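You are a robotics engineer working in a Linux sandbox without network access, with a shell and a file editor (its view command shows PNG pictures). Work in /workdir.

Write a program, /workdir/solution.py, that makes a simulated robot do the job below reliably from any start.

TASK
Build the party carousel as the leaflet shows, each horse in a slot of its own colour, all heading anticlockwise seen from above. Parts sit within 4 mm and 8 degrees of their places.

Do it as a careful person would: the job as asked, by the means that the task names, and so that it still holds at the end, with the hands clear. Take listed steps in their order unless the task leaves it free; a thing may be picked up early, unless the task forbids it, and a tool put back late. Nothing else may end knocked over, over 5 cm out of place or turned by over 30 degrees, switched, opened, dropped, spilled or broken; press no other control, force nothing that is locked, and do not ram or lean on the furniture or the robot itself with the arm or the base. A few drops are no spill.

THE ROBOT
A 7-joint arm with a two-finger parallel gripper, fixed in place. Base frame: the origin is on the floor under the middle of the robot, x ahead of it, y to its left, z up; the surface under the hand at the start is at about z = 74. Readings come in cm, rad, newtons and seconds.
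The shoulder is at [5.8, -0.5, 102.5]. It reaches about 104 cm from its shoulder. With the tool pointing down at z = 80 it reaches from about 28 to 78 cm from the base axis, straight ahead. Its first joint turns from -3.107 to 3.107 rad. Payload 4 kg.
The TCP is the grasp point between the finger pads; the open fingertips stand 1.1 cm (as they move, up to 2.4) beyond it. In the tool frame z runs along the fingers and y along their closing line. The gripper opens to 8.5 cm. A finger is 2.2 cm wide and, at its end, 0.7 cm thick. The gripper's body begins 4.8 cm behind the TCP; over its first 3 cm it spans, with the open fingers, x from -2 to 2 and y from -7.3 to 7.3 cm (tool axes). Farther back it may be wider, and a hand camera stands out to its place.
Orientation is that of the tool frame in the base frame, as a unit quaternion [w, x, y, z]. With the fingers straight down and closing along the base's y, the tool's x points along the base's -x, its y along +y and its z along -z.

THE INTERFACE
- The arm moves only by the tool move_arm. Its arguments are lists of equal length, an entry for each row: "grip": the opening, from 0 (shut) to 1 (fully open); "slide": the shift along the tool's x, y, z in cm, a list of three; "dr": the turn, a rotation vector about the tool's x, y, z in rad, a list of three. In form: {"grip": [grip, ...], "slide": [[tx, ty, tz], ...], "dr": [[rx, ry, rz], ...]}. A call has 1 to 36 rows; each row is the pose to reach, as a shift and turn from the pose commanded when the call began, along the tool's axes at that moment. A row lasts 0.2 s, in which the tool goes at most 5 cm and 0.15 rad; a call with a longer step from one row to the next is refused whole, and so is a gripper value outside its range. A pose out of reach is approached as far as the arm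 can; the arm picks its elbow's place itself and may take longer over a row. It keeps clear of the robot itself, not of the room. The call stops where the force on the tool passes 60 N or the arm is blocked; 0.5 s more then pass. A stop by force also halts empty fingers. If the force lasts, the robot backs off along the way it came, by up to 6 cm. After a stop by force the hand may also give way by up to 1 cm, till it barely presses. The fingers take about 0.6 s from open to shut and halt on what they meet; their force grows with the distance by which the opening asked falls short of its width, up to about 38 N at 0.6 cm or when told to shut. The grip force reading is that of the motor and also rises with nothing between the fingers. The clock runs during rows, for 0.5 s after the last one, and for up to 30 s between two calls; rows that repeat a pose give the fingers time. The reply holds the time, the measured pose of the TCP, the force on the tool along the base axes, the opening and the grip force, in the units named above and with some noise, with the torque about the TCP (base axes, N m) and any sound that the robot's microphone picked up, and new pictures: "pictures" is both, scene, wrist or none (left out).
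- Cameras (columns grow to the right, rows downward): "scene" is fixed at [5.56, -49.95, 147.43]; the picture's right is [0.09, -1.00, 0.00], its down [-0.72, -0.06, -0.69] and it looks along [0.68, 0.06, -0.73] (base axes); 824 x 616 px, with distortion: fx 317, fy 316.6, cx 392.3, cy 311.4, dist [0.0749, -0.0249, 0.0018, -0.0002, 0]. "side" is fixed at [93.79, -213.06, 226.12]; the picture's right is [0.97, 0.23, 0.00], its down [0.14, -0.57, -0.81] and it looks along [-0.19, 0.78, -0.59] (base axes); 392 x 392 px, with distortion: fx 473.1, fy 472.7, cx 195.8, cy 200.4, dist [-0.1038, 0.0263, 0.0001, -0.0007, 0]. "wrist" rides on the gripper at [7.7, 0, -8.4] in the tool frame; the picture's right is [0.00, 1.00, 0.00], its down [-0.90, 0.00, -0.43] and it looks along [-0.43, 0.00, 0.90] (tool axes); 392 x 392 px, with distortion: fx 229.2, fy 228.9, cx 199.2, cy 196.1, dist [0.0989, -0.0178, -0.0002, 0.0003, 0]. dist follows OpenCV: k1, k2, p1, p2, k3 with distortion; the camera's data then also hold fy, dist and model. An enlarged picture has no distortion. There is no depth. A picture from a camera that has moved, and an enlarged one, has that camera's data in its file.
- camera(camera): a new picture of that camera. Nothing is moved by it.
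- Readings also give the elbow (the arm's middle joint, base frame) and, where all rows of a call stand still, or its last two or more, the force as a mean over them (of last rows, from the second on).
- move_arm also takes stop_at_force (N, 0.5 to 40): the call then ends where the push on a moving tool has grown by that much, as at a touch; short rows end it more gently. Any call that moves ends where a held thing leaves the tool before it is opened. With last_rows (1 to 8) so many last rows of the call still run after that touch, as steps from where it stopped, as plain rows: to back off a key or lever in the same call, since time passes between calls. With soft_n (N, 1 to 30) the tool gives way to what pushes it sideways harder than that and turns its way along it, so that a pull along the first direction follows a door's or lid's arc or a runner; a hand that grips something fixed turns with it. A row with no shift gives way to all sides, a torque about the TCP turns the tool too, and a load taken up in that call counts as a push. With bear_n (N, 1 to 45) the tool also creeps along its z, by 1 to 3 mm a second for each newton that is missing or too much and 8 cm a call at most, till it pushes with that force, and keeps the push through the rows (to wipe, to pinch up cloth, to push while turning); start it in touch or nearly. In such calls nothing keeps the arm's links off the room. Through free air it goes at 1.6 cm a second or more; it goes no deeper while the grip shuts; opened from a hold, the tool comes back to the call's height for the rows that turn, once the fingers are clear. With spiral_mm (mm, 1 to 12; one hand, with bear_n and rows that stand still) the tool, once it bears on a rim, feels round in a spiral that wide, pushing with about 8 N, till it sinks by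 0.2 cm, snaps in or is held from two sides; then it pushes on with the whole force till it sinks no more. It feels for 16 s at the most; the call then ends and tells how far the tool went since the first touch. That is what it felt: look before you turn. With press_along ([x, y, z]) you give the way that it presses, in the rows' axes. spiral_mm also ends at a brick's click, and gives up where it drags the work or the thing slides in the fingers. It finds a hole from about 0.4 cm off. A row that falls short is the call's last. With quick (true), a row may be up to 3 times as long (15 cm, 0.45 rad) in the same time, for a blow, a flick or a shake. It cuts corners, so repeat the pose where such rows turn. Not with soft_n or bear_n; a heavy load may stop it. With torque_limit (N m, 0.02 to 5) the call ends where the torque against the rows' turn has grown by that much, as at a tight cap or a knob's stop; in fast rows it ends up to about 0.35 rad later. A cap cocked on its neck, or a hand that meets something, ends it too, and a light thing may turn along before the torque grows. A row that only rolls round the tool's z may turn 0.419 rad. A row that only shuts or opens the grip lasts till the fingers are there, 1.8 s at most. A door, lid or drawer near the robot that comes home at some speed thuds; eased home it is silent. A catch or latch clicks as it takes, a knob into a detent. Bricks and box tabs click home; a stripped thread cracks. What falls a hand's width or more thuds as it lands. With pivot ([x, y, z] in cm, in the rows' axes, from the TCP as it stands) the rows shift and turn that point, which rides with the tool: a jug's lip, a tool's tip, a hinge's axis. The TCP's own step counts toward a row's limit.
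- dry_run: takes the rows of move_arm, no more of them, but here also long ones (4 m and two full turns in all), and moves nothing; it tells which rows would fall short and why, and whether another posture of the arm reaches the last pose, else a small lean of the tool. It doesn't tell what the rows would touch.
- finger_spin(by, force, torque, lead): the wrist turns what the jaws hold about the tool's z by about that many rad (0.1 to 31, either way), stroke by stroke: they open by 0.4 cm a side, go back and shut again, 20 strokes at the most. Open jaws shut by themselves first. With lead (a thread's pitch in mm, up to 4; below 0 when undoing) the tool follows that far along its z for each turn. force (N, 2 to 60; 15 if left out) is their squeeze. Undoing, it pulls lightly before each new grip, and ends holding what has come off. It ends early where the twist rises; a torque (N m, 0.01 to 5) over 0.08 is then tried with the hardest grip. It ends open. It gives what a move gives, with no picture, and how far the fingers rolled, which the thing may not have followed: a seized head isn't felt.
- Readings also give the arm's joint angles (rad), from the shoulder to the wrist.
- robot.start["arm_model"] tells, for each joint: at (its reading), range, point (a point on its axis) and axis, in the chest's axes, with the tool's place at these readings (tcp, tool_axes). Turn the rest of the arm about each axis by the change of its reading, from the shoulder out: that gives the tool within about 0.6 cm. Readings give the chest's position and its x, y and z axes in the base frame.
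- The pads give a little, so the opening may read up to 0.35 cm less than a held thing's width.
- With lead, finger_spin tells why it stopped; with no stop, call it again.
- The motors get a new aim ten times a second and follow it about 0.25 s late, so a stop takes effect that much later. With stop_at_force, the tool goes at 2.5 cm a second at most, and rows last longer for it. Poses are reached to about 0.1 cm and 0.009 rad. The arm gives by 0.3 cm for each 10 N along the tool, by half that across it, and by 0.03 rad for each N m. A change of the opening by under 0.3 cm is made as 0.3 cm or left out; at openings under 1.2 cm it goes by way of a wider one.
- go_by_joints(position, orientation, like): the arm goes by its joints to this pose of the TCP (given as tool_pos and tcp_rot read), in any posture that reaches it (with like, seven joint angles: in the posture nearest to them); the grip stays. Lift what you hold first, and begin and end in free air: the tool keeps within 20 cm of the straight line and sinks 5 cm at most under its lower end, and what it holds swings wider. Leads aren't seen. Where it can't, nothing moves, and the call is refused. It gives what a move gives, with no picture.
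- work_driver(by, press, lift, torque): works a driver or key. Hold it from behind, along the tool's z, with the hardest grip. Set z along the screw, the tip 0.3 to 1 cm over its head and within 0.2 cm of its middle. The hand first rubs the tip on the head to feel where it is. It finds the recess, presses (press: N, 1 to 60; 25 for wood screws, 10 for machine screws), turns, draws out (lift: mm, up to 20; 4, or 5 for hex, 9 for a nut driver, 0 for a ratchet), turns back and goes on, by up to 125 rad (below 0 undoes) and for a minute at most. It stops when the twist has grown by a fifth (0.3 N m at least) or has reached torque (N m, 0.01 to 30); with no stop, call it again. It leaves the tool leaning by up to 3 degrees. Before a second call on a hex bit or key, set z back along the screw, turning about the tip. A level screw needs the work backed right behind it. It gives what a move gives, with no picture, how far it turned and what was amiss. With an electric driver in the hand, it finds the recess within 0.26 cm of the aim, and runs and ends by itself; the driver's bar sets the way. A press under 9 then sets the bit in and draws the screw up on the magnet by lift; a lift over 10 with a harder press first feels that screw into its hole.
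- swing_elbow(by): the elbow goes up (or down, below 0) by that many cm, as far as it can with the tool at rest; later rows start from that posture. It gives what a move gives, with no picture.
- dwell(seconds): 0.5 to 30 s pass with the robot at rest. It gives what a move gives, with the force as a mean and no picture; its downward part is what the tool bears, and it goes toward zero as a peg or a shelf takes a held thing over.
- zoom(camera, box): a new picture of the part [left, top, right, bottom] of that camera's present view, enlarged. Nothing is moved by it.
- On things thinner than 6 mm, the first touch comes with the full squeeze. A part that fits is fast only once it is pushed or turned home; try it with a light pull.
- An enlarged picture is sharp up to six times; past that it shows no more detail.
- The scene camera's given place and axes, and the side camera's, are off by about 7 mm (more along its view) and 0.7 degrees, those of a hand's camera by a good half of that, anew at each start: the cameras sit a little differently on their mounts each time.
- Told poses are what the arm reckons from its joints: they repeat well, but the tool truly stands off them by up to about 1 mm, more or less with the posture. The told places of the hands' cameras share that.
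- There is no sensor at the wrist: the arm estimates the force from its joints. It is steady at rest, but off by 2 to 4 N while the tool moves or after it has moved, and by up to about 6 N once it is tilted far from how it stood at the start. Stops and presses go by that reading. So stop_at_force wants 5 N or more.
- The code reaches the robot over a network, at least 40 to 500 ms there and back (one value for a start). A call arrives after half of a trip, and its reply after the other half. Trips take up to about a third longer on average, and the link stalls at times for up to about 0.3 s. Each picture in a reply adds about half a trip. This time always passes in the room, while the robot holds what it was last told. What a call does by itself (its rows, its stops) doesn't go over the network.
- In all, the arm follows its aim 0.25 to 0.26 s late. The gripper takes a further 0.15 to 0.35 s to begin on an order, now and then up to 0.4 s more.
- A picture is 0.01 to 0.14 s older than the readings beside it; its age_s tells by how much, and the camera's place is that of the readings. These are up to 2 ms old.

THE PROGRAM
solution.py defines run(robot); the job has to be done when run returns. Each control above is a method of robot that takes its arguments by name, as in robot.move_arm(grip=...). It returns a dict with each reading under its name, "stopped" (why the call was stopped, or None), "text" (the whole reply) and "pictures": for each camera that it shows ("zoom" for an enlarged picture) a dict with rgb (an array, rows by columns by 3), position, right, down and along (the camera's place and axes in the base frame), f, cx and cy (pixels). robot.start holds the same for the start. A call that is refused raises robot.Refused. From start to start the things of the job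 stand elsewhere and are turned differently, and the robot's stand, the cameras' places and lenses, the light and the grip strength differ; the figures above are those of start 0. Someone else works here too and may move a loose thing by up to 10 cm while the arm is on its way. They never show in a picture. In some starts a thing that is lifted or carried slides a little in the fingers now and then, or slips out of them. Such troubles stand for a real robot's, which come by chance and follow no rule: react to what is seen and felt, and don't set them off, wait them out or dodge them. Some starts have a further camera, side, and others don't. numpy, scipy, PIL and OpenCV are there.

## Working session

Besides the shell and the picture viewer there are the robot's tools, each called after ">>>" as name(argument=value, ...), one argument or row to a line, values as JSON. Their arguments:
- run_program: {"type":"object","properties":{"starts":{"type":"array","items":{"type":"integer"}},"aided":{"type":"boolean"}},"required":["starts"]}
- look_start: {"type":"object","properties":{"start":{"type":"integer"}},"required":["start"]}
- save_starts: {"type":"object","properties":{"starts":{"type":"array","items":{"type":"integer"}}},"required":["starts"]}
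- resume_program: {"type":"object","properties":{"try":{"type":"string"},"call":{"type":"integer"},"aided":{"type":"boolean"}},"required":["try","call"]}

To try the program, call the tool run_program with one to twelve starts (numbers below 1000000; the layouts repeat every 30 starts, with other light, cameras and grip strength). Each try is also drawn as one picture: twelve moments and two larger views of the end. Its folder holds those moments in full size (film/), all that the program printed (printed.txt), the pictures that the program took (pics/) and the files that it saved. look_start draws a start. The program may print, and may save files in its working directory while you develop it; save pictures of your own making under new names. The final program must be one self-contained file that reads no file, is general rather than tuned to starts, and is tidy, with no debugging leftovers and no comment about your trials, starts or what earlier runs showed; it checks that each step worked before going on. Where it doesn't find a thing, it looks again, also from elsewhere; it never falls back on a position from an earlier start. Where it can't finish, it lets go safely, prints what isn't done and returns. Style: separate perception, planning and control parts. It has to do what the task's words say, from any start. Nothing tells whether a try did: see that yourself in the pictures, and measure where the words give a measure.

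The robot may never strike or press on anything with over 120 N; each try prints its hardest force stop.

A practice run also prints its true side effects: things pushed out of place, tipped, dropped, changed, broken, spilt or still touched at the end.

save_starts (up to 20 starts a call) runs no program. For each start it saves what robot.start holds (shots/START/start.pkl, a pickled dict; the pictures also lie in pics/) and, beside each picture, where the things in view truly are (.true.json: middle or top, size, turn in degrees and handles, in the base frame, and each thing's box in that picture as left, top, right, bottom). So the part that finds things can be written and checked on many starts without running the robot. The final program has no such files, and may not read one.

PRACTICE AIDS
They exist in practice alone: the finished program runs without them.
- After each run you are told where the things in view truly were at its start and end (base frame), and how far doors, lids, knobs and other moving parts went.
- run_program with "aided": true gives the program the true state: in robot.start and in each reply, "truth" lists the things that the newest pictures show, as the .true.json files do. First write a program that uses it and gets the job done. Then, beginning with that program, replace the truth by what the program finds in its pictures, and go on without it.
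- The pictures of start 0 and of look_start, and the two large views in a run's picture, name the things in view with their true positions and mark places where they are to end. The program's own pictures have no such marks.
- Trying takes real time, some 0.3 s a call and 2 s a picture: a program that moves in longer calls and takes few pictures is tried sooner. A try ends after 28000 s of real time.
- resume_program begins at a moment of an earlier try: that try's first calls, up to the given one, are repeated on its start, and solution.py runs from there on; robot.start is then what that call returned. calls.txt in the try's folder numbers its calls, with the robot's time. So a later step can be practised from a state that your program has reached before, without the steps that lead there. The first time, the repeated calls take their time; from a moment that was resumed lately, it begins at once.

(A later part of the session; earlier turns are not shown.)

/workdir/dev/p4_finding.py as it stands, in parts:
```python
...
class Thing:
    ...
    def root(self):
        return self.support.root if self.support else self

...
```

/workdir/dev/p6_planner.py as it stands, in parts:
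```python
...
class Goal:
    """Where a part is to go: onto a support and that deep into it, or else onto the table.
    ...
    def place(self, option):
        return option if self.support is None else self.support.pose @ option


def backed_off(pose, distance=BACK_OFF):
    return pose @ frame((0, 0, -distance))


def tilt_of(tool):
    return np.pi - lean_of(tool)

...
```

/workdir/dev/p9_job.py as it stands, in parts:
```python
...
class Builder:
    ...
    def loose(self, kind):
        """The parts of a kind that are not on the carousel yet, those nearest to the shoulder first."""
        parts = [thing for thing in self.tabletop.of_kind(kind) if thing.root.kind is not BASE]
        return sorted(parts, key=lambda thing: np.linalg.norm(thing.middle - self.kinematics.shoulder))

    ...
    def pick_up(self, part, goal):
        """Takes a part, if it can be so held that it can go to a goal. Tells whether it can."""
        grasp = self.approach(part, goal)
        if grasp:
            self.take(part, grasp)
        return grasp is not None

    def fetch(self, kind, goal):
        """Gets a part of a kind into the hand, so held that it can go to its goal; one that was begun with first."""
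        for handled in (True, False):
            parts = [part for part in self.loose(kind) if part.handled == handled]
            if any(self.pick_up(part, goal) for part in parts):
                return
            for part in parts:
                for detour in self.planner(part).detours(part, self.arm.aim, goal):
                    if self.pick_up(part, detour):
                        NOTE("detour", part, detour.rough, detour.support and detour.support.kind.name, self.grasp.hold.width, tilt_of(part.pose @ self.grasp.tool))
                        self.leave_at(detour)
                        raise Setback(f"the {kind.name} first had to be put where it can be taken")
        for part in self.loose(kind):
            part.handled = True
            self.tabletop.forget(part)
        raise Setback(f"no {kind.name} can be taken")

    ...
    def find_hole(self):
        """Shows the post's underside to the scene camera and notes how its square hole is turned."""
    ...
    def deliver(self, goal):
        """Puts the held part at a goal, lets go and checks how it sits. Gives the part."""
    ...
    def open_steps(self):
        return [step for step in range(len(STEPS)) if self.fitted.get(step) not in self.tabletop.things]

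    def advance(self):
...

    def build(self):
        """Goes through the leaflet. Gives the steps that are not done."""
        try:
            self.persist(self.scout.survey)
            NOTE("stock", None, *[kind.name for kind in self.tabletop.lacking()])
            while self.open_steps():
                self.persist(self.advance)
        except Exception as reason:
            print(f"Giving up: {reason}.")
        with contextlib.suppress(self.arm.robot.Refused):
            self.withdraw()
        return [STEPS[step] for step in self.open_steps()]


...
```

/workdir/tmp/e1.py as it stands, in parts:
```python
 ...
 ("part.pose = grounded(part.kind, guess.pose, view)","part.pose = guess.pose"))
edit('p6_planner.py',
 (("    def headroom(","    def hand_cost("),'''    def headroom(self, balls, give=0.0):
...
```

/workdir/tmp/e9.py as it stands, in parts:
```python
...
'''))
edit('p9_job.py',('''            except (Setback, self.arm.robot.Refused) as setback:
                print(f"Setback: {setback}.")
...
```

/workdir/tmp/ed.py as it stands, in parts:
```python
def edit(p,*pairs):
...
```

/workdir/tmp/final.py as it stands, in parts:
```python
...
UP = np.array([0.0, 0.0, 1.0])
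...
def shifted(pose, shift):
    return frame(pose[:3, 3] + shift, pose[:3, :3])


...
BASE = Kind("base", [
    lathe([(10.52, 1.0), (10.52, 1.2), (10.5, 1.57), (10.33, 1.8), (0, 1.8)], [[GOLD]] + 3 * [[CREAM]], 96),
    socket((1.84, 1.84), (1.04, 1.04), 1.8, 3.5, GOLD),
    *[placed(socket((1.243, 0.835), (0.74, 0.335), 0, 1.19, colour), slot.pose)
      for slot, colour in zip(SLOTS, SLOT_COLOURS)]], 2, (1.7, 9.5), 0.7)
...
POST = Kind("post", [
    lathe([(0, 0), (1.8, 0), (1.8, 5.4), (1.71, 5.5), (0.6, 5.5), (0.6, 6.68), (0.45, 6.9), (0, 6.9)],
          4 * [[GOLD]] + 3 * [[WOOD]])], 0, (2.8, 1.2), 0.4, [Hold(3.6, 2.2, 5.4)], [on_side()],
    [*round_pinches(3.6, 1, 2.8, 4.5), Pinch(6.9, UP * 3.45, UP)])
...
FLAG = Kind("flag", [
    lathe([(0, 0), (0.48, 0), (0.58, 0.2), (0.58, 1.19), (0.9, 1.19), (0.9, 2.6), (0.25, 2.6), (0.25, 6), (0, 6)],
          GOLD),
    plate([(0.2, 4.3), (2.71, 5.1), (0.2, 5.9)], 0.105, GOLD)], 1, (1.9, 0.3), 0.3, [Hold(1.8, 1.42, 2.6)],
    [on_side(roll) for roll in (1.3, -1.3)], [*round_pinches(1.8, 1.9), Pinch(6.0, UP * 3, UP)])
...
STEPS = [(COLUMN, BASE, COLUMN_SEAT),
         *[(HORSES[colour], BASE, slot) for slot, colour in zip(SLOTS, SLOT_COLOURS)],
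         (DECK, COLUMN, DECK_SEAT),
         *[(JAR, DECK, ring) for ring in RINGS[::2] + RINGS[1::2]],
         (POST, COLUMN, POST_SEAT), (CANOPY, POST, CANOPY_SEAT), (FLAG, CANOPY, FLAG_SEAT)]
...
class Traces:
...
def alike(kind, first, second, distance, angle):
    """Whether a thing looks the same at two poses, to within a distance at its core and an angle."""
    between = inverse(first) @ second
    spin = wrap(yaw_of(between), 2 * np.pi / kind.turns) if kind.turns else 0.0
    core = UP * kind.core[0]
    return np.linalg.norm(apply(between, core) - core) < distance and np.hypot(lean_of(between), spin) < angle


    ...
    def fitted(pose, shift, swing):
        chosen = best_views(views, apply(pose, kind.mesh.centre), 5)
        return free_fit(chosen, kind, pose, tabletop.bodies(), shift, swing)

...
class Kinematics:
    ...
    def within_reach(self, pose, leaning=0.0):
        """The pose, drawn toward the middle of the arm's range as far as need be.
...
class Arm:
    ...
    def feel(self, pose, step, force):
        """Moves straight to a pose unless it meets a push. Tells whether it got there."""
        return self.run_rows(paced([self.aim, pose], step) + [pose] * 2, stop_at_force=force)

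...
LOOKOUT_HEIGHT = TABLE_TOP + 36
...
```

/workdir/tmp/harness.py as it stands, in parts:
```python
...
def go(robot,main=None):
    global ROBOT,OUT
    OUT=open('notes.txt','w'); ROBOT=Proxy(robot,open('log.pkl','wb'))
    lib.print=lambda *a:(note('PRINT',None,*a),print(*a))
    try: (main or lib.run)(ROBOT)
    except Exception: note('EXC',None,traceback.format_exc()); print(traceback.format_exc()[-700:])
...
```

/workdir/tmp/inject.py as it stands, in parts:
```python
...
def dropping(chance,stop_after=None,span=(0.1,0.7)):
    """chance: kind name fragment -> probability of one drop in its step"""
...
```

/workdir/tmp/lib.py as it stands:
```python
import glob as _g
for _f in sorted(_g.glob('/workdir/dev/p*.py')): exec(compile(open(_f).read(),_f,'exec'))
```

```bash
cd /workdir && sed -n 140,330p dev/p4_finding.py; cat dev/p4b_strays.py
```

```text
    levels = [rest[2, :3] for rest in kind.rests] if kind.turns == 1 else [UP, unit(up * [1, 1, 0])]
    level = max(levels, key=lambda level: level @ up)
    flat = nudged(pose, np.r_[0, 0, 0, np.cross(pose[:3, :3] @ level, UP)], apply(pose, UP * kind.core[0]))
    height = apply(flat, kind.skin)[:, 2].min() - TABLE_TOP
    return shifted(flat, -UP * height) if level @ up > np.cos(0.11) and -0.6 < height < 0.3 else pose


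def seated_guess(thing, slack=1.0):
    """A guess for a thing that stands level but may have been nudged."""
    spin = 0.03 * slack if thing.kind.turns else 0.0
    return Guess(thing.kind.mesh, thing.pose, spreads((0.2 * slack, 0.2 * slack, 0.03), 0.0, spin), thing.pose[:3, 3])


def held_guess(kind, pose, tool, rolls):
    """A guess for a part between the pads. rolls: whether they hold it by a round stretch."""
    x, y, z = tool[:3, :3].T
    swings = [0.025 * y, 0.01 * np.cross(y, pose[:3, 2])]
    if kind.turns:
        swings.append((0.08 if rolls else 0.01) * pose[:3, 2])
    freedoms = [[*shift, 0, 0, 0] for shift in (0.1 * x, 0.04 * y, 0.1 * z)] + [[0, 0, 0, *swing] for swing in swings]
    return Guess(kind.mesh, pose, freedoms, tool[:3, 3] + z)


def slipped_pose(views, kind, pose, tool, most, swings, others):
    """Where a held part is, given that it may have slid down between the pads by up to `most`, or swung there."""
    closing, leads = tool[:3, 1], []
    down = unit(closing * closing[2] - UP)
    for swing, slide in itertools.product(swings, np.arange(-0.25, max(most, 0.1), 0.25)):
        start = nudged(pose, np.r_[down * slide, closing * swing], apply(tool, UP))
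        if len(views) > 1:
            guess, reaches = held_guess(kind, start, tool, False), (0.35, 0.2, 0.08)
        else:
            guess, reaches = Guess(kind.mesh, start, [[*down * 0.1, 0, 0, 0], [*closing * 0.03, 0, 0, 0]]), (0.12, 0.08)
        fit(views, [guess], others, reaches, count=200)
        leads.append((guess.agreement - 0.03 * abs(slide) - 0.04 * (slide != 0), guess.pose))
    return max(leads, key=lambda lead: lead[0])[1]


def spun_guess(views, kind, guess, tool, others):
    """A guess for a part held by a round stretch, or a better one with the part turned about its axis."""
    rivals = [held_guess(kind, guess.pose @ frame(yaw=k * np.pi / 12), tool, True) for k in range(24)]
    for rival in rivals:
        fit(views, [rival], others, (0.35, 0.2, 0.1, 0.05), count=200)
    return max([guess, *rivals], key=lambda one: one.agreement + 0.08 * (one is guess))


def hole_turn(view, pose):
    """By how much the square hole under the post is turned from the pose, and how plainly it shows."""
    def brightness(radii):
        points = apply(pose, np.stack([circle(radius, 0, 72) for radius in radii]))
        pixels = view.project(points).astype(np.float32)
        return cv2.remap(view.rgb.sum(2), pixels, None, cv2.INTER_LINEAR).mean(0)

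    corners, face = brightness(np.linspace(1.12, 1.38, 6)), brightness(np.linspace(1.53, 1.67, 3))
    difference = np.abs(corners / max(np.median(face), 1) - 1)
    wave = (difference * np.exp(4j * np.arange(72) * np.pi / 36)).mean()
    return np.angle(-wave) / 4, abs(wave) / max(difference.std(), 1e-6)


LARGE_THINGS = {DECK: 1, RACK: 1, CANOPY: 1, HOLDER: 1}
SMALL_PARTS = {COLUMN: 1, POST: 1, JAR: 4, FLAG: 1}
STOCK = {BASE: 1, LEAFLET: 1, **LARGE_THINGS, **SMALL_PARTS, **{horse: 2 for horse in HORSES.values()}}


class Tabletop:
    """All that is known to stand on the table."""

    def __init__(self):
        self.things, self.lost = [], []
        self.edge = None

    def trace_edge(self, views):
        """Widens the table's known outline by the largest stretch of its colour in the views."""
        spots = grid((-40, -125), (130, 125), 1.0)
        masks = [unexplained(view, []) for view in views]
        share = colour_share(views, masks, spots.reshape(-1, 3), np.zeros((1, 3)), [TABLE]).reshape(spots.shape[:2])
        bare = cv2.morphologyEx((share > 0.55).astype(np.uint8), cv2.MORPH_OPEN, np.ones((3, 3), np.uint8))
        count, labels = cv2.connectedComponents(cv2.dilate(bare, np.ones((9, 9), np.uint8)))
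        points = [thing.skin[::20, :2] for thing in self.things]
        if count > 1:
            points.append(spots[(labels == np.bincount(labels[bare > 0]).argmax()) & (bare > 0)][:, :2])
        if self.edge is not None:
            points.append(self.edge.points[self.edge.vertices])
        self.edge = ConvexHull(np.concatenate(points))

    def spots(self, step, margin):
        """Spots all over the table; while its outline is unknown, all over the arm's easy reach."""
        if self.edge is None:
            spots = grid((-10, -80), (80, 80), step).reshape(-1, 3)
            return spots[np.abs(np.linalg.norm(spots[:, :2], axis=1) - 52) < 28]
        spots = grid(self.edge.min_bound, self.edge.max_bound, step).reshape(-1, 3)
        return spots[beyond(self.edge, spots) < -margin]

    def of_kind(self, kind):
        return [thing for thing in self.things if thing.kind is kind]

    def lacking(self, kinds=STOCK):
        """The kinds of which something is unaccounted for, other than by having fallen from the hand."""
        known = [thing.kind for thing in self.things] + [thing.kind for thing in self.lost if thing.handled]
        return [kind for kind in kinds if known.count(kind) < STOCK[kind]]

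    def borne_by(self, support):
        """A thing and all that rests on it."""
        return [support] + [above for thing in self.things if thing.support is support
                            for above in self.borne_by(thing)]

    def bodies(self, without=()):
        return [thing.body for thing in self.things if thing not in without]

    def whole(self, root):
        """A thing together with all that rests on it, as one thing."""
        members = self.borne_by(root)
        if len(members) == 1:
            return root
        solids = [placed((member.kind.mesh.triangles, member.kind.mesh.colours), inverse(root.pose) @ member.pose)
                  for member in members]
        return Thing(Kind(root.kind.name, solids, 1, root.kind.core, root.kind.grain), root.pose)

    def relocate(self, thing, pose):
        change = pose @ inverse(thing.pose)
        for member in self.borne_by(thing):
            member.pose = change @ member.pose

    def forget(self, thing):
        gone = self.borne_by(thing)
        self.things = [other for other in self.things if other not in gone]
        self.lost += gone[::-1]

    def possible(self, kind, pose):
        """Whether a thing would have room of its own at a pose."""
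        return not self.things or self.contact(kind, pose) < 0.25

    def contact(self, kind, pose):
        """What share of its surface a thing at that pose would have in common with those that are known."""
        skin = cKDTree(np.concatenate([thing.skin for thing in self.things]))
        return (skin.query(apply(pose, kind.skin[::7]), distance_upper_bound=1)[0] < 0.3).mean()

    def sightings(self, views, kind, rests, count, margin=1.5):
        """Fitted guesses at where some things of a kind may be."""
        spots = self.spots(max(kind.grain, 0.45), margin)
        faced = self.of_kind(BASE)[0].middle if kind is LEAFLET else None
        leads = [lead for rest in rests
                 for lead in likely_poses(views, kind, rest, spots, self.things, count + 8, faced)]
        leads = [pose for score, pose in sorted(leads, key=lambda lead: -lead[0]) if score > 0.22]
        shifts = [kind.grain, kind.grain / 2] if kind is LEAFLET else [kind.grain]
        spins = np.arange(6) * QUARTER / 6 if kind is DECK else [0]    # its rings are too thin to show in the leads
        starts = [pose @ frame(yaw=spin) for pose in leads[:count + 2] for spin in spins]
        return [refined(best_views(views, apply(pose, kind.mesh.centre), 5), kind, pose, self.bodies(), shift, 0.2)
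                for pose in starts for shift in shifts]

    def seek(self, views, kinds, sure, lying=False):
        """Adds the lacking things of these kinds that the views show, the plainest first."""
        found = [(guess, kind) for kind in self.lacking(kinds)
                 for guess in self.sightings(views, kind, kind.rests if lying else kind.rests[:1],
                                             STOCK[kind] - len(self.of_kind(kind)))]
        for guess, kind in sorted(found, key=lambda pair: -pair[0].agreement):
            if guess.agreement > sure and self.lacking([kind]) and self.possible(kind, guess.pose):
                self.things.append(Thing(kind, settled(kind, guess.pose)))

    def begin_with_base(self, views):
        """Starts afresh with the base, whatever the colour cast of the view that shows it. Gives the base, or None."""
        self.things, self.lost = [], []
        for white, view in itertools.product(CASTS, views):
            view.mount.white = white
            self.seek([view], [BASE], 0.3)
            if self.things:
                return self.things[0]
        return None

    def seek_in_stalls(self, views, rack):
        """Adds the lacking horses that stand in the rack."""
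        found = []
        for stall in STALLS:
            place = rack.pose @ stall.pose
            options = [(kind, place @ frame(yaw=yaw)) for kind in self.lacking(HORSES.values()) for yaw in (0, np.pi)]
            if options and all(gap(thing.pose, place)[0] > 1 for thing in self.things):
                chosen = best_views(views, place[:3, 3] + UP * 3, 5)
                kind, pose = max(options, key=lambda one: outline_score(chosen, *one, np.zeros((1, 3)), self.bodies()))
                found.append((refined(chosen, kind, pose, self.bodies(), 0.15, 0.05).agreement, kind, pose))
        for agreement, kind, pose in sorted(found, key=lambda one: -one[0]):
            if agreement > 0.17 and self.lacking([kind]):
                self.things.append(Thing(kind, pose, rack))

    def take_stock(self, views):
        """Adds whatever is lacking and shows in the views."""
        self.seek(views, LARGE_THINGS, 0.45)
        self.seek(views, [LEAFLET], 0.3)
        for rack in self.of_kind(RACK):
            self.seek_in_stalls(views, rack)
        self.seek(views, SMALL_PARTS, 0.65)
        self.seek(views, [*SMALL_PARTS, *HORSES.values()], 0.5, lying=True)


# =============================================================================
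# Perception: parts that have fallen and may rest anywhere, in any attitude
# =============================================================================

def foreseen(view, tabletop):
    """For each pixel: how far off lies what it ought to show, and the colour of that, ANY where it is unknown."""
    step, eye = view.size[0] // 196, view.pose[:3, 3]
    pixels = np.stack(np.meshgrid(*(np.arange(step / 2 - 0.5, size, step) for size in view.size)), -1)
    depths, colours = [], []
    for ground in np.array_split(view.on_level(pixels, TABLE_TOP), 12):
        share, colour = cast(eye, ground, tabletop.bodies())
        colour[(colour == ANY) & (beyond(tabletop.edge, ground) < -0.5)] = TABLE
        printed = cast(eye, ground, [leaflet.body for leaflet in tabletop.of_kind(LEAFLET)])[1] != ANY
        colours.append(np.where(printed | view.blocked(ground), ANY, colour))
        depths.append(np.minimum(share, 1) * np.linalg.norm(ground - eye, axis=1))
    return [cv2.resize(np.concatenate(values).reshape(pixels.shape[:2]).astype(np.float32), view.size.tolist(),
                       interpolation=cv2.INTER_NEAREST) for values in (depths, colours)]


def surprises(view, expected, sought):
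    """For each pixel and sought colour: how much it shows that colour unforeseen, and whether it could tell."""
    reach = 2 * int(0.25 / view.pixel_size(view.on_level(view.middle, TABLE_TOP)[0]) + 1) + 1
    near = np.stack([cv2.dilate((expected == colour).astype(np.uint8), np.ones((reach, reach)))
                     for colour in range(ANY + 1)], -1)
    explained = view.colours * near
    novel = 1 - explained.max(-1)
    groups = [(RED, CREAM) if colour in (RED, CREAM) else (colour,) for colour in sought]
    shown = np.stack([view.colours[..., group].max(-1) * novel for group in groups], -1)
    masked = np.stack([explained[..., (*group, ANY)].max(-1) for group in groups], -1)
    return shown, np.maximum(1 - masked, shown)


class Traces:
    """How strongly some views show each of a kind's colours, unforeseen, in the cells of the space round a point."""

    STEP, REACH, HEIGHT = 0.5, 27, 28

    def __init__(self, views, kind, tabletop, middle):
        self.kind, sought = kind, np.unique(kind.mesh.colours)
        self.shape = (np.array([2 * self.REACH, 2 * self.REACH, self.HEIGHT]) / self.STEP).astype(int)
        self.corner = np.array([middle[0] - self.REACH, middle[1] - self.REACH, TABLE_TOP - self.STEP])
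        self.cells = self.corner + (np.indices(self.shape).reshape(3, -1).T + 0.5) * self.STEP
        total, count = np.zeros((2, len(self.cells), len(sought)), np.float32)
        for view in views:
            depth, expected = foreseen(view, tabletop)
            shown, telling = surprises(view, expected, sought)
            pixels = view.project(self.cells)
            index = view.index(pixels)
            seen = view.shows(pixels) & (np.linalg.norm(self.cells - view.pose[:3, 3], axis=1) < depth[index] + 0.2)
            total, count = total + shown[index] * seen[:, None], count + telling[index] * seen[:, None]
        strength = (total / np.maximum(count + 0.5, 2.5)).reshape(*self.shape, -1)
        self.strength = np.pad(strength[1:-1, 1:-1, 1:-1], [(1, 1)] * 3 + [(0, 0)])
        self.anchor = UP * kind.core[0]
        mesh, chance = kind.mesh, np.random.default_rng(0)
        areas = np.linalg.norm(np.cross(*(mesh.triangles[:, 1:] - mesh.triangles[:, :1]).swapaxes(0, 1)), axis=1)
        areas /= np.sqrt(np.bincount(mesh.colours, areas)[mesh.colours])
        faces = chance.choice(len(areas), 160, p=areas / areas.sum())
        self.points = np.einsum("fk,fkd->fd", chance.dirichlet([1, 1, 1], 160), mesh.triangles[faces]) - self.anchor
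        self.channels = np.searchsorted(sought, mesh.colours[faces])

    def score(self, places, rotations, count=160):
        """How well the kind suits the traces with its core at the places and in the rotations, broadcast together."""
        points = places[..., None, :] + self.points[:count] @ np.swapaxes(rotations, -1, -2)
        x, y, z = np.moveaxis(np.clip(((points - self.corner) / self.STEP).astype(int), 0, self.shape - 1), -1, 0)
        return self.strength[x, y, z, self.channels[:count]].mean(-1)

    def hot_spots(self, count):
        """The cells round the likeliest places of the kind's core."""
        blur = [self.kind.mesh.radius / 4 / self.STEP] * 3 + [0]
        heat = (np.sqrt(gaussian_filter(self.strength ** 2, blur)) @ np.bincount(self.channels)).ravel()
        stride = 5 * (1 + int(self.kind.core[1] / 2))
        for _ in range(count):
            distances = np.linalg.norm(self.cells - self.cells[heat.argmax()], axis=1)
            near = np.flatnonzero(distances < 0.5 * self.kind.mesh.radius + 1.5)
            yield self.cells[near[np.argsort(-heat[near])[::stride][:120]]]
            heat[distances < self.kind.mesh.radius] = 0

    def leads(self, count):
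        """The poses that suit the traces best and differ from each other."""
        chance = np.random.default_rng(0)
        attitudes = Rotation.from_quat(chance.normal(size=(2500 if self.kind.turns else 500, 4))).as_matrix()
        if self.kind in (DECK, CANOPY):
            attitudes = attitudes[attitudes[:, 2, 2] > 0.45]
        starts = []
        for cells in self.hot_spots(3):
            scores = np.array([self.score(cell, attitudes, 50) for cell in cells])
            starts += [(cells[scores[:, k].argmax()], attitudes[k]) for k in np.argsort(-scores.max(0))[:24]]
        places, rotations = map(np.array, zip(*starts))
        rows = np.arange(len(places))
        for scale in np.geomspace(1, 0.2, 14):
            steps = chance.normal(size=(40, 6)) * scale * (np.arange(40) > 0)[:, None]
            places = places[:, None] + 0.4 * steps[:, :3]
            rotations = Rotation.from_rotvec(0.14 * steps[:, 3:]).as_matrix() @ rotations[:, None]
            scores = self.score(places, rotations)
            places, rotations = places[rows, scores.argmax(1)], rotations[rows, scores.argmax(1)]
        poses = []
        for k in np.argsort(-scores.max(1)):
            pose = frame(places[k] - rotations[k] @ self.anchor, rotations[k])
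            if scores[k].max() > 0.15 and not any(alike(self.kind, pose, other, 0.8, 0.3) for other in poses):
                poses.append(pose)
        return poses[:count]


def alike(kind, first, second, distance, angle):
    """Whether a thing looks the same at two poses, to within a distance at its core and an angle."""
    between = inverse(first) @ second
    spin = wrap(yaw_of(between), 2 * np.pi / kind.turns) if kind.turns else 0.0
    core = UP * kind.core[0]
    return np.linalg.norm(apply(between, core) - core) < distance and np.hypot(lean_of(between), spin) < angle


def free_fit(views, kind, pose, others, shift, swing, mounts=()):
    """Fits a thing that may be off a pose every way, by about that shift and that swing."""
    axes = pose[:3, :3].T if kind.turns else pose[:3, :2].T
    guess = Guess(kind.mesh, pose, [*spreads([shift] * 3), *np.c_[0 * axes, swing * axes]])
    fit(views, [guess], others, np.geomspace(1.5 * shift, 0.05, 5), mounts)
    return guess


def seated_poses(tabletop, kind):
    """The poses that a part may have in those seats that are free, whether meant for it or not."""
    if kind in HORSES.values():
        seats, yaws = [(BASE, slot) for slot in SLOTS] + [(RACK, stall) for stall in STALLS], (0, np.pi)
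    else:
        seats = [(support, seat) for part, support, seat in STEPS if part is kind]
        yaws = np.arange(0, 2 * np.pi / kind.turns, 0.4 if kind is FLAG else 0.2) if kind in (FLAG, CANOPY) else [0]
    places = [thing.pose @ seat.pose for support, seat in seats for thing in tabletop.of_kind(support)]
    return [place @ frame(yaw=yaw) for place in places for yaw in yaws
            if all(gap(thing.pose, place)[0] > 0.6 for thing in tabletop.things)]


def likeliest(views, tabletop, kind, middle, leads=()):
    """How a fallen part most likely rests: on the table, in a seat or anyhow near a point.

    Gives how sure that is, from 0 to 1, and the pose.
    """
    def fitted(pose, shift, swing):
        chosen = best_views(views, apply(pose, kind.mesh.centre), 5)
        return free_fit(chosen, kind, pose, tabletop.bodies(), shift, swing)

    plain = tabletop.sightings(views, kind, kind.rests, 1, -0.5)
    plain += [fitted(pose, 0.12, 0.04) for pose in seated_poses(tabletop, kind)]
    spins = np.arange(3) * 2 * np.pi / 3 / kind.turns if kind.turns > 1 else [0]
    leads = [*leads, *Traces(views, kind, tabletop, middle).leads(6)]
    odd = [fitted(pose @ frame(yaw=spin), 0.4, 0.15) for pose in leads for spin in spins]
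    ranked = [((guess.agreement - 0.07 * (guess in odd)) * np.sqrt(min(guess.count / 150, 1)), guess.pose)
              for guess in plain + odd]
    ranked.sort(key=lambda one: -one[0])
    return next(((sure, pose) for sure, pose in ranked if tabletop.contact(kind, pose) < 0.7), (0.0, None))
```

```bash
cd /workdir && python3 - <<'EOF'
import sys; sys.path.insert(0,'tmp')
from ed import edit
edit('p6_planner.py',
('''        return option if self.support is None else self.support.pose @ option
''','''        return option if self.support is None else self.support.pose @ option

    def liked(self):
        """The same goal with only those options that nothing speaks against."""
        return Goal([(option, 0.0) for option, dislike in self.options if not dislike], self.support, self.depth)

    def met_by(self, part):
        return any(alike(part.kind, part.pose, self.place(option), 0.3, 0.135) for option, _ in self.options)
'''))
edit('p9_job.py',
('''        return [step for step in range(len(STEPS)) if self.fitted.get(step) not in self.tabletop.things]
''','''        seated = [thing for thing in self.tabletop.things if thing.root.kind is BASE]
        return [step for step in range(len(STEPS)) if self.fitted.get(step) not in seated]
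'''),
(('''        for part in self.loose(kind):
            if any(alike''','''    def build(self)'''),
'''        part = next(filter(goal.met_by, self.loose(kind)), None)
        if part is None:
            self.fetch(kind, goal)
            if kind is POST:
                self.find_hole()
            part = self.deliver(goal)
        part.support, self.fitted[step] = goal.support, part
        if kind is FLAG and not goal.liked().met_by(part) and self.pick_up(part, goal.liked()):
            NOTE("turning", part, part.pose)
            self.deliver(goal)

    def withdraw(self):
        """Takes the hand up and away from the carousel."""
        above = shifted(self.arm.aim, UP * max(LOOKOUT_HEIGHT + 8 - self.arm.aim[2, 3], 3))
        self.arm.feel(self.kinematics.within_reach(above, 0.5), 1.5, 15)

'''))
EOF
sed -n '/def open_steps/,$p' dev/p9_job.py
cat > solution.py <<'EOF'
import sys; sys.path.insert(0,'/workdir/tmp')
import harness, inject
def run(robot): harness.go(robot, inject.dropping({'flag':1.0}, span=(0.05,0.5)))
EOF
cat tmp/n.py
```

```text
    def open_steps(self):
        seated = [thing for thing in self.tabletop.things if thing.root.kind is BASE]
        return [step for step in range(len(STEPS)) if self.fitted.get(step) not in seated]

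    def advance(self):
        """Does the first of the leaflet's steps that is still open."""
        self.scout.find_lost()
        step = self.open_steps()[0]
        kind, support, seat = STEPS[step]
        goal = seat_goal(kind, self.tabletop.of_kind(support)[0], seat)
        if not self.loose(kind):
            self.scout.find(Thing(kind, goal.support.pose))
        if not self.loose(kind):
            raise Impasse(f"no {kind.name} is to be found")
        part = next(filter(goal.met_by, self.loose(kind)), None)
        if part is None:
            self.fetch(kind, goal)
            if kind is POST:
                self.find_hole()
            part = self.deliver(goal)
        part.support, self.fitted[step] = goal.support, part
        if kind is FLAG and not goal.liked().met_by(part) and self.pick_up(part, goal.liked()):
            NOTE("turning", part, part.pose)
            self.deliver(goal)

    def withdraw(self):
        """Takes the hand up and away from the carousel."""
        above = shifted(self.arm.aim, UP * max(LOOKOUT_HEIGHT + 8 - self.arm.aim[2, 3], 3))
        self.arm.feel(self.kinematics.within_reach(above, 0.5), 1.5, 15)

    def build(self):
        """Goes through the leaflet. Gives the steps that are not done."""
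        try:
            self.persist(self.scout.survey)
            NOTE("stock", None, *[kind.name for kind in self.tabletop.lacking()])
            while self.open_steps():
                self.persist(self.advance)
        except Exception as reason:
            print(f"Giving up: {reason}.")
        with contextlib.suppress(self.arm.robot.Refused):
            self.withdraw()
        return [STEPS[step] for step in self.open_steps()]


def run(robot):
    undone = Builder(robot).build()
    if undone:
        print("Not done:", ", ".join(f"{kind.name} on the {support.name}" for kind, support, _ in undone) + ".")
    else:
        print("The carousel is built.")
"""summary of the notes of a run: only what is unusual"""
import sys,glob,re
for d in sorted(glob.glob('/workdir/runs/%s*'%sys.argv[1])):
    try: L=open(d+'/notes.txt').read().split('\n')
    except FileNotFoundError: continue
    print('==',d.split('/')[-1],'seated',sum(' seated ' in l for l in L),'lowerings',sum(' before ' in l for l in L),[l for l in L if l.startswith('#')][-1].split(' ')[:3])
    for l in L:
        a=[float(x) for x in re.findall(r'<(\d\.\d\d) n',l)]; w=l.split(' ')
        if len(w)<4 or not l.startswith('#'): continue
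        odd=w[3] in('INJECT','lead','stray','detour','adopted','STOP','gone','found','PRINT','EXC','dropped') or (w[3]=='stock' and len(l.split())>4) or (a and a[0]<0.42)
        if w[3]=='follow' and int(w[0][1:])>30: odd=True
        if w[3]=='measure':
            v=[float(x) for x in re.findall(r'\[([^\]]*)\]',l)[-1].split()]
            odd|=max(map(abs,v[:3]))>0.35 or float(w[-1])>4 or (len(a)>1 and a[1]<0.35)
        l=l.replace('the force on the tool changed by as much as was asked; the commanded','force').replace(' 0. 0. 0.]',']')
        if odd: print('  ',re.sub(r' +',' ',l)[:200])
```

```bash
cd /workdir && sed -i 's/self.place(option), 0.3, 0.135)/self.place(option), 0.3, 0.12)/' dev/p6_planner.py && sed -i 's/in(.INJECT.,/in("INJECT","turning",/' tmp/n.py && grep -n "turning" tmp/n.py | cut -c1-120; python3 -c "
import sys; sys.path.insert(0,'tmp')
import harness, inject; print('ok')"
```

```text
10:        odd=w[3] in("INJECT","turning",'lead','stray','detour','adopted','STOP','gone','found','PRINT','EXC','dropped
ok
```

>>> run_program(
  starts=[1,8,12,17,22,25],
  aided=true,
)

```text
start 1: the program ran to its end; ended at 797 s after 417 calls; force stops 0; side effects: none; picture: runs/028_start1/film.png
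truly, at the start (base frame, cm): carousel base middle [44.5, 10.3, 75.8], turned -91.0 degrees; pink horse middle [41.6, 39.9, 79.6], turned -92.0 degrees; blue horse middle [35.6, 49.1, 79.6], turned -92.0 degrees; green horse middle [34.9, 31.1, 79.6], turned -92.0 degrees; pink horse middle [41.3, 30.9, 79.6], turned -92.0 degrees; blue horse middle [41.9, 48.9, 79.6], turned -92.0 degrees; green horse middle [35.2, 40.1, 79.6], turned -92.0 degrees; striped column middle [64.7, -4.5, 81.0], turned 63.0 degrees; carousel deck middle [41.1, -13.8, 74.9], turned -90.0 degrees; favour jar middle [63.8, 46.9, 76.1], turned -129.0 degrees; favour jar middle [51.5, 52.5, 76.1], turned 180.0 degrees; favour jar middle [68.5, 55.2, 76.1], turned -52.0 degrees; favour jar middle [53.3, 45.9, 76.1], turned 127.0 degrees; upper post middle [65.8, -29.5, 77.4], turned 146.0 degrees; striped canopy middle [60.6, 31.0, 76.2], turned -98.0 degrees; carousel flag middle [63.6, -19.8, 77.0], turned 112.0 degrees
truly, at the end (base frame, cm): carousel base middle [44.5, 10.3, 75.8], turned -91.0 degrees; pink horse middle [44.4, 2.9, 80.4], turned -2.0 degrees; blue horse middle [38.1, 14.1, 80.4], turned -121.0 degrees; green horse middle [38.0, 6.8, 80.4], turned -62.0 degrees; blue horse middle [50.8, 6.5, 80.4], turned 59.0 degrees; striped column middle [44.5, 10.3, 82.8], turned 88.0 degrees; carousel deck middle [44.5, 10.3, 86.8], turned -92.0 degrees; favour jar middle [40.2, 14.8, 88.4], turned -145.0 degrees; favour jar middle [39.9, 5.9, 88.4], turned 133.0 degrees; favour jar middle [48.9, 5.6, 88.4], turned -100.0 degrees; favour jar middle [49.2, 14.6, 88.4], turned 94.0 degrees; upper post middle [44.5, 10.3, 91.2], turned -2.0 degrees; striped canopy middle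 [44.5, 10.3, 94.2], turned -92.0 degrees; carousel flag middle [44.4, 9.4, 98.2], turned -91.0 degrees
Setback: the flag slipped out of the fingers.
The carousel is built.

start 8: the program ran to its end; ended at 790 s after 409 calls; force stops 0; side effects: none; picture: runs/028_start8/film.png
truly, at the start (base frame, cm): carousel base middle [51.7, -3.9, 75.8], turned -177.0 degrees; pink horse middle [48.4, 23.8, 79.6], turned -90.0 degrees; blue horse middle [42.0, 32.8, 79.6], turned -90.0 degrees; green horse middle [42.0, 14.8, 79.6], turned -90.0 degrees; pink horse middle [48.4, 14.8, 79.6], turned -90.0 degrees; blue horse middle [48.4, 32.8, 79.6], turned -90.0 degrees; green horse middle [42.0, 23.8, 79.6], turned -90.0 degrees; striped column middle [71.1, -1.4, 81.0], turned 112.0 degrees; carousel deck middle [50.1, -33.3, 74.9], turned -166.0 degrees; favour jar middle [67.1, 38.0, 76.1], turned 89.0 degrees; favour jar middle [61.4, 31.1, 76.1], turned -130.0 degrees; favour jar middle [74.6, 36.7, 76.1], turned -106.0 degrees; favour jar middle [63.7, 43.7, 76.1], turned 109.0 degrees; upper post middle [76.1, -22.2, 77.4], turned -159.0 degrees; striped canopy middle [66.7, 16.4, 76.2], turned -86.0 degrees; carousel flag middle [82.7, -10.1, 77.0], turned -6.0 degrees
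truly, at the end (base frame, cm): carousel base middle [51.7, -3.9, 75.8], turned -177.0 degrees; pink horse middle [44.3, -4.3, 80.4], turned -87.0 degrees; blue horse middle [55.1, 2.7, 80.4], turned 153.0 degrees; green horse middle [47.7, 2.3, 80.4], turned -147.0 degrees; pink horse middle [59.1, -3.5, 80.4], turned 93.0 degrees; blue horse middle [48.3, -10.4, 80.4], turned -27.0 degrees; green horse middle [55.7, -10.1, 80.4], turned 33.0 degrees; striped column middle [51.7, -3.9, 82.8], turned 92.0 degrees; carousel deck middle [51.7, -3.9, 86.8], turned -179.0 degrees; favour jar middle [56.2, -8.3, 88.4], turned 43.0 degrees; favour jar middle [47.0, 0.7, 88.4], turned -159.0 degrees; favour jar middle [56.2, 0.7, 88.4], turned -134.0 degrees; favour jar middle [47.2, -8.3, 88.4], turned 38.0 degrees; upper post middle [51.7, -3.9, 91.2], turned 91.0 degrees; striped canopy middle [51.7, -4.0, 94.2], turned -89.0 degrees; carousel flag middle [52.6, -3.9, 98.2], turned 2.0 degrees
Setback: the flag slipped out of the fingers.
The carousel is built.

start 12: the program ran to its end; ended at 1395 s after 721 calls; force stops 0; side effects: carousel flag on the floor; picture: runs/028_start12/film.png
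truly, at the start (base frame, cm): carousel base middle [54.7, 12.5, 75.8], turned -43.0 degrees; pink horse middle [33.9, 29.0, 79.6], turned -47.0 degrees; blue horse middle [23.1, 31.2, 79.6], turned -47.0 degrees; green horse middle [35.3, 18.0, 79.6], turned -47.0 degrees; pink horse middle [40.0, 22.4, 79.6], turned -47.0 degrees; blue horse middle [27.8, 35.6, 79.6], turned -47.0 degrees; green horse middle [29.2, 24.6, 79.6], turned -47.0 degrees; striped column middle [70.7, 22.7, 81.0], turned 104.0 degrees; carousel deck middle [70.9, -5.3, 74.9], turned 46.0 degrees; favour jar middle [39.4, 51.4, 76.1], turned -174.0 degrees; favour jar middle [32.0, 47.3, 76.1], turned -56.0 degrees; favour jar middle [66.2, 33.8, 76.1], turned -59.0 degrees; favour jar middle [14.7, 38.4, 76.1], turned -22.0 degrees; upper post middle [82.9, 18.8, 77.4], turned -143.0 degrees; striped canopy middle [47.6, 33.3, 76.2], turned -46.0 degrees; carousel flag middle [91.3, -4.4, 77.0], turned -100.0 degrees
truly, at the end (base frame, cm): carousel base middle [54.7, 12.5, 75.8], turned -43.0 degrees; pink horse middle [49.3, 17.5, 80.4], turned -133.0 degrees; blue horse middle [47.6, 10.3, 80.4], turned -73.0 degrees; green horse middle [56.4, 19.7, 80.4], turned 167.0 degrees; carousel deck middle [54.7, 12.5, 86.8], turned 47.0 degrees; favour jar middle [48.3, 12.4, 88.4], turned 111.0 degrees; favour jar middle [54.5, 18.9, 88.4], turned -78.0 degrees; striped canopy middle [54.7, 12.6, 94.2], turned -88.0 degrees
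Setback: the flag slipped out of the fingers.
Giving up: no flag is to be found.
Not done: flag on the canopy.

start 17: the program ran to its end; ended at 1397 s after 567 calls; force stops 0; side effects: none; picture: runs/028_start17/film.png
truly, at the start (base frame, cm): carousel base middle [43.1, -14.5, 75.8], turned -89.0 degrees; pink horse middle [40.6, 12.1, 79.6], turned -84.0 degrees; blue horse middle [33.4, 20.4, 79.6], turned -84.0 degrees; green horse middle [35.1, 2.5, 79.6], turned -84.0 degrees; pink horse middle [41.5, 3.1, 79.6], turned -84.0 degrees; blue horse middle [39.8, 21.1, 79.6], turned -84.0 degrees; green horse middle [34.3, 11.5, 79.6], turned -84.0 degrees; striped column middle [55.4, -16.9, 75.8], turned -5.0 degrees; carousel deck middle [39.1, -45.1, 74.9], turned -38.0 degrees; favour jar middle [51.4, 25.8, 76.1], turned -41.0 degrees; favour jar middle [66.5, 23.0, 76.1], turned 123.0 degrees; favour jar middle [58.1, 20.9, 76.1], turned 108.0 degrees; favour jar middle [59.1, 31.6, 76.1], turned -106.0 degrees; upper post middle [69.6, -24.5, 77.4], turned 98.0 degrees; striped canopy middle [53.0, 5.5, 76.2], turned -90.0 degrees; carousel flag middle [47.7, -0.6, 74.6], turned 23.0 degrees
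truly, at the end (base frame, cm): carousel base middle [43.1, -14.5, 75.8], turned -89.0 degrees; pink horse middle [43.3, -21.9, 80.4], turned 1.0 degrees; blue horse middle [36.6, -11.0, 80.4], turned -119.0 degrees; green horse middle [36.8, -18.4, 80.4], turned -59.0 degrees; pink horse middle [42.9, -7.1, 80.4], turned -179.0 degrees; carousel deck middle [43.1, -14.5, 86.8], turned 1.0 degrees; favour jar middle [38.6, -10.1, 88.4], turned -37.0 degrees; favour jar middle [47.6, -10.0, 88.4], turned 94.0 degrees; favour jar middle [47.6, -19.1, 88.4], turned 63.0 degrees; favour jar middle [38.5, -19.0, 88.4], turned -162.0 degrees; striped canopy middle [43.2, -14.6, 94.2], turned -134.0 degrees; carousel flag middle [33.6, -2.4, 74.6], turned 116.0 degrees
Setback: the flag slipped out of the fingers.
Setback: no flag can be taken.
Setback: no flag can be taken.
Setback: no flag can be taken.
Setback: no flag can be taken.
Setback: no flag can be taken.
Setback: no flag can be taken.
Setback: no flag can be taken.
Setback: no flag can be taken.
Setback: no flag can be taken.
Setback: no flag can be taken.
Setback: no flag can be taken.
Giving up: too many setbacks in one step.
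Not done: flag on the canopy.

start 22: the program ran to its end; ended at 1287 s after 578 calls; force stops 0; side effects: none; picture: runs/028_start22/film.png
truly, at the start (base frame, cm): carousel base middle [54.9, 18.4, 75.8], turned -45.0 degrees; pink horse middle [34.1, 38.2, 79.6], turned -45.0 degrees; blue horse middle [23.2, 39.9, 79.6], turned -45.0 degrees; green horse middle [36.1, 27.3, 79.6], turned -45.0 degrees; pink horse middle [40.5, 31.8, 79.6], turned -45.0 degrees; blue horse middle [27.7, 44.5, 79.6], turned -45.0 degrees; green horse middle [29.6, 33.6, 79.6], turned -45.0 degrees; striped column middle [64.0, 35.8, 81.0], turned -58.0 degrees; carousel deck middle [72.0, -3.9, 74.9], turned -166.0 degrees; favour jar middle [35.2, 56.5, 76.1], turned -37.0 degrees; favour jar middle [38.7, 63.5, 76.1], turned -26.0 degrees; favour jar middle [16.4, 45.2, 76.1], turned -1.0 degrees; favour jar middle [43.8, 55.1, 76.1], turned 158.0 degrees; upper post middle [93.4, 13.9, 77.4], turned 38.0 degrees; striped canopy middle [48.8, 42.3, 76.2], turned -28.0 degrees; carousel flag middle [72.3, 29.7, 77.0], turned 14.0 degrees
truly, at the end (base frame, cm): carousel base middle [54.9, 18.4, 75.8], turned -45.0 degrees; pink horse middle [60.2, 13.2, 80.4], turned 45.0 degrees; blue horse middle [47.8, 16.4, 80.4], turned -75.0 degrees; green horse middle [53.0, 11.3, 80.4], turned -15.0 degrees; pink horse middle [49.7, 23.6, 80.4], turned -135.0 degrees; blue horse middle [62.1, 20.3, 80.4], turned 105.0 degrees; green horse middle [56.8, 25.5, 80.4], turned 165.0 degrees; striped column middle [54.9, 18.4, 82.8], turned -45.0 degrees; carousel deck middle [55.0, 18.4, 86.8], turned -135.0 degrees; favour jar middle [55.1, 12.0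, 88.4], turned -82.0 degrees; favour jar middle [61.4, 18.4, 88.4], turned -71.0 degrees; favour jar middle [55.0, 24.8, 88.4], turned -45.0 degrees; favour jar middle [48.7, 18.4, 88.4], turned 179.0 degrees; upper post middle [54.9, 18.5, 91.2], turned -45.0 degrees; striped canopy middle [54.9, 18.5, 94.2], turned -44.0 degrees; carousel flag middle [64.9, 25.1, 75.4], turned -67.0 degrees
Setback: the flag slipped out of the fingers.
Setback: no flag can be taken.
Setback: no flag can be taken.
Setback: no flag can be taken.
Setback: no flag can be taken.
Setback: no flag can be taken.
Setback: no flag can be taken.
Setback: no flag can be taken.
Setback: no flag can be taken.
Setback: no flag can be taken.
Setback: no flag can be taken.
Setback: no flag can be taken.
Giving up: too many setbacks in one step.
Not done: flag on the canopy.

start 25: the program ran to its end; ended at 1698 s after 547 calls; force stops 0; side effects: none; picture: runs/028_start25/film.png
truly, at the start (base frame, cm): carousel base middle [52.4, 19.0, 75.8], turned -136.0 degrees; pink horse middle [33.3, 38.2, 79.6], turned -41.0 degrees; blue horse middle [22.3, 39.2, 79.6], turned -41.0 degrees; green horse middle [36.0, 27.5, 79.6], turned -41.0 degrees; pink horse middle [40.2, 32.4, 79.6], turned -41.0 degrees; blue horse middle [26.5, 44.1, 79.6], turned -41.0 degrees; green horse middle [29.2, 33.3, 79.6], turned -41.0 degrees; striped column middle [67.3, 34.0, 81.0], turned 102.0 degrees; carousel deck middle [70.2, 2.8, 74.9], turned -129.0 degrees; favour jar middle [36.9, 46.0, 76.1], turned -5.0 degrees; favour jar middle [39.5, 55.4, 76.1], turned -148.0 degrees; favour jar middle [14.0, 51.1, 76.1], turned -138.0 degrees; favour jar middle [50.6, 54.5,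 76.1], turned 33.0 degrees; upper post middle [80.8, 29.0, 77.4], turned -28.0 degrees; striped canopy middle [47.7, 41.4, 76.2], turned -45.0 degrees; carousel flag middle [86.9, 23.2, 77.0], turned -29.0 degrees
truly, at the end (base frame, cm): carousel base middle [52.4, 19.0, 75.8], turned -136.0 degrees; pink horse middle [57.7, 24.2, 80.4], turned 134.0 degrees; blue horse middle [50.6, 26.2, 80.4], turned -166.0 degrees; green horse middle [36.3, 27.6, 79.6], turned -39.0 degrees; pink horse middle [40.8, 33.0, 79.6], turned -39.0 degrees; blue horse middle [26.8, 44.4, 79.6], turned -39.0 degrees; green horse middle [45.3, 21.1, 80.4], turned -106.0 degrees; striped column middle [52.4, 19.0, 82.8], turned 134.0 degrees; carousel deck middle [70.2, 2.8, 74.9], turned -129.0 degrees; favour jar middle [36.9, 46.0, 76.1], turned -5.0 degrees; favour jar middle [39.5, 55.4, 76.1], turned -148.0 degrees; favour jar middle [14.0, 51.1, 76.1], turned -138.0 degrees; favour jar middle [50.6, 54.5, 76.1], turned 33.0 degrees; upper post middle [80.8, 29.0, 77.4], turned -28.0 degrees; striped canopy middle [47.7, 41.4, 76.2], turned -45.0 degrees; carousel flag middle [86.9, 23.2, 77.0], turned -29.0 degrees
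Setback: the blue horse slipped out of the fingers.
Setback: the fingers did not close properly on the blue horse.
Setback: the blue horse first had to be put where it can be taken.
Setback: the blue horse first had to be put where it can be taken.
Setback: the pink horse was not where it had been.
Setback: the pink horse was not where it had been.
Setback: the pink horse was not where it had been.
Setback: the pink horse was not where it had been.
Setback: the pink horse was not where it had been.
Setback: the pink horse was not where it had been.
Setback: the pink horse was not where it had been.
Setback: the pink horse was not where it had been.
Setback: the pink horse was not where it had been.
Setback: the pink horse was not where it had been.
Setback: the pink horse was not where it had been.
Setback: the pink horse was not where it had been.
Giving up: too many setbacks in one step.
Not done: pink horse on the base, blue horse on the base, green horse on the base, deck on the column, jar on the deck, jar on the deck, jar on the deck, jar on the deck, post on the column, canopy on the post, flag on the canopy.
```

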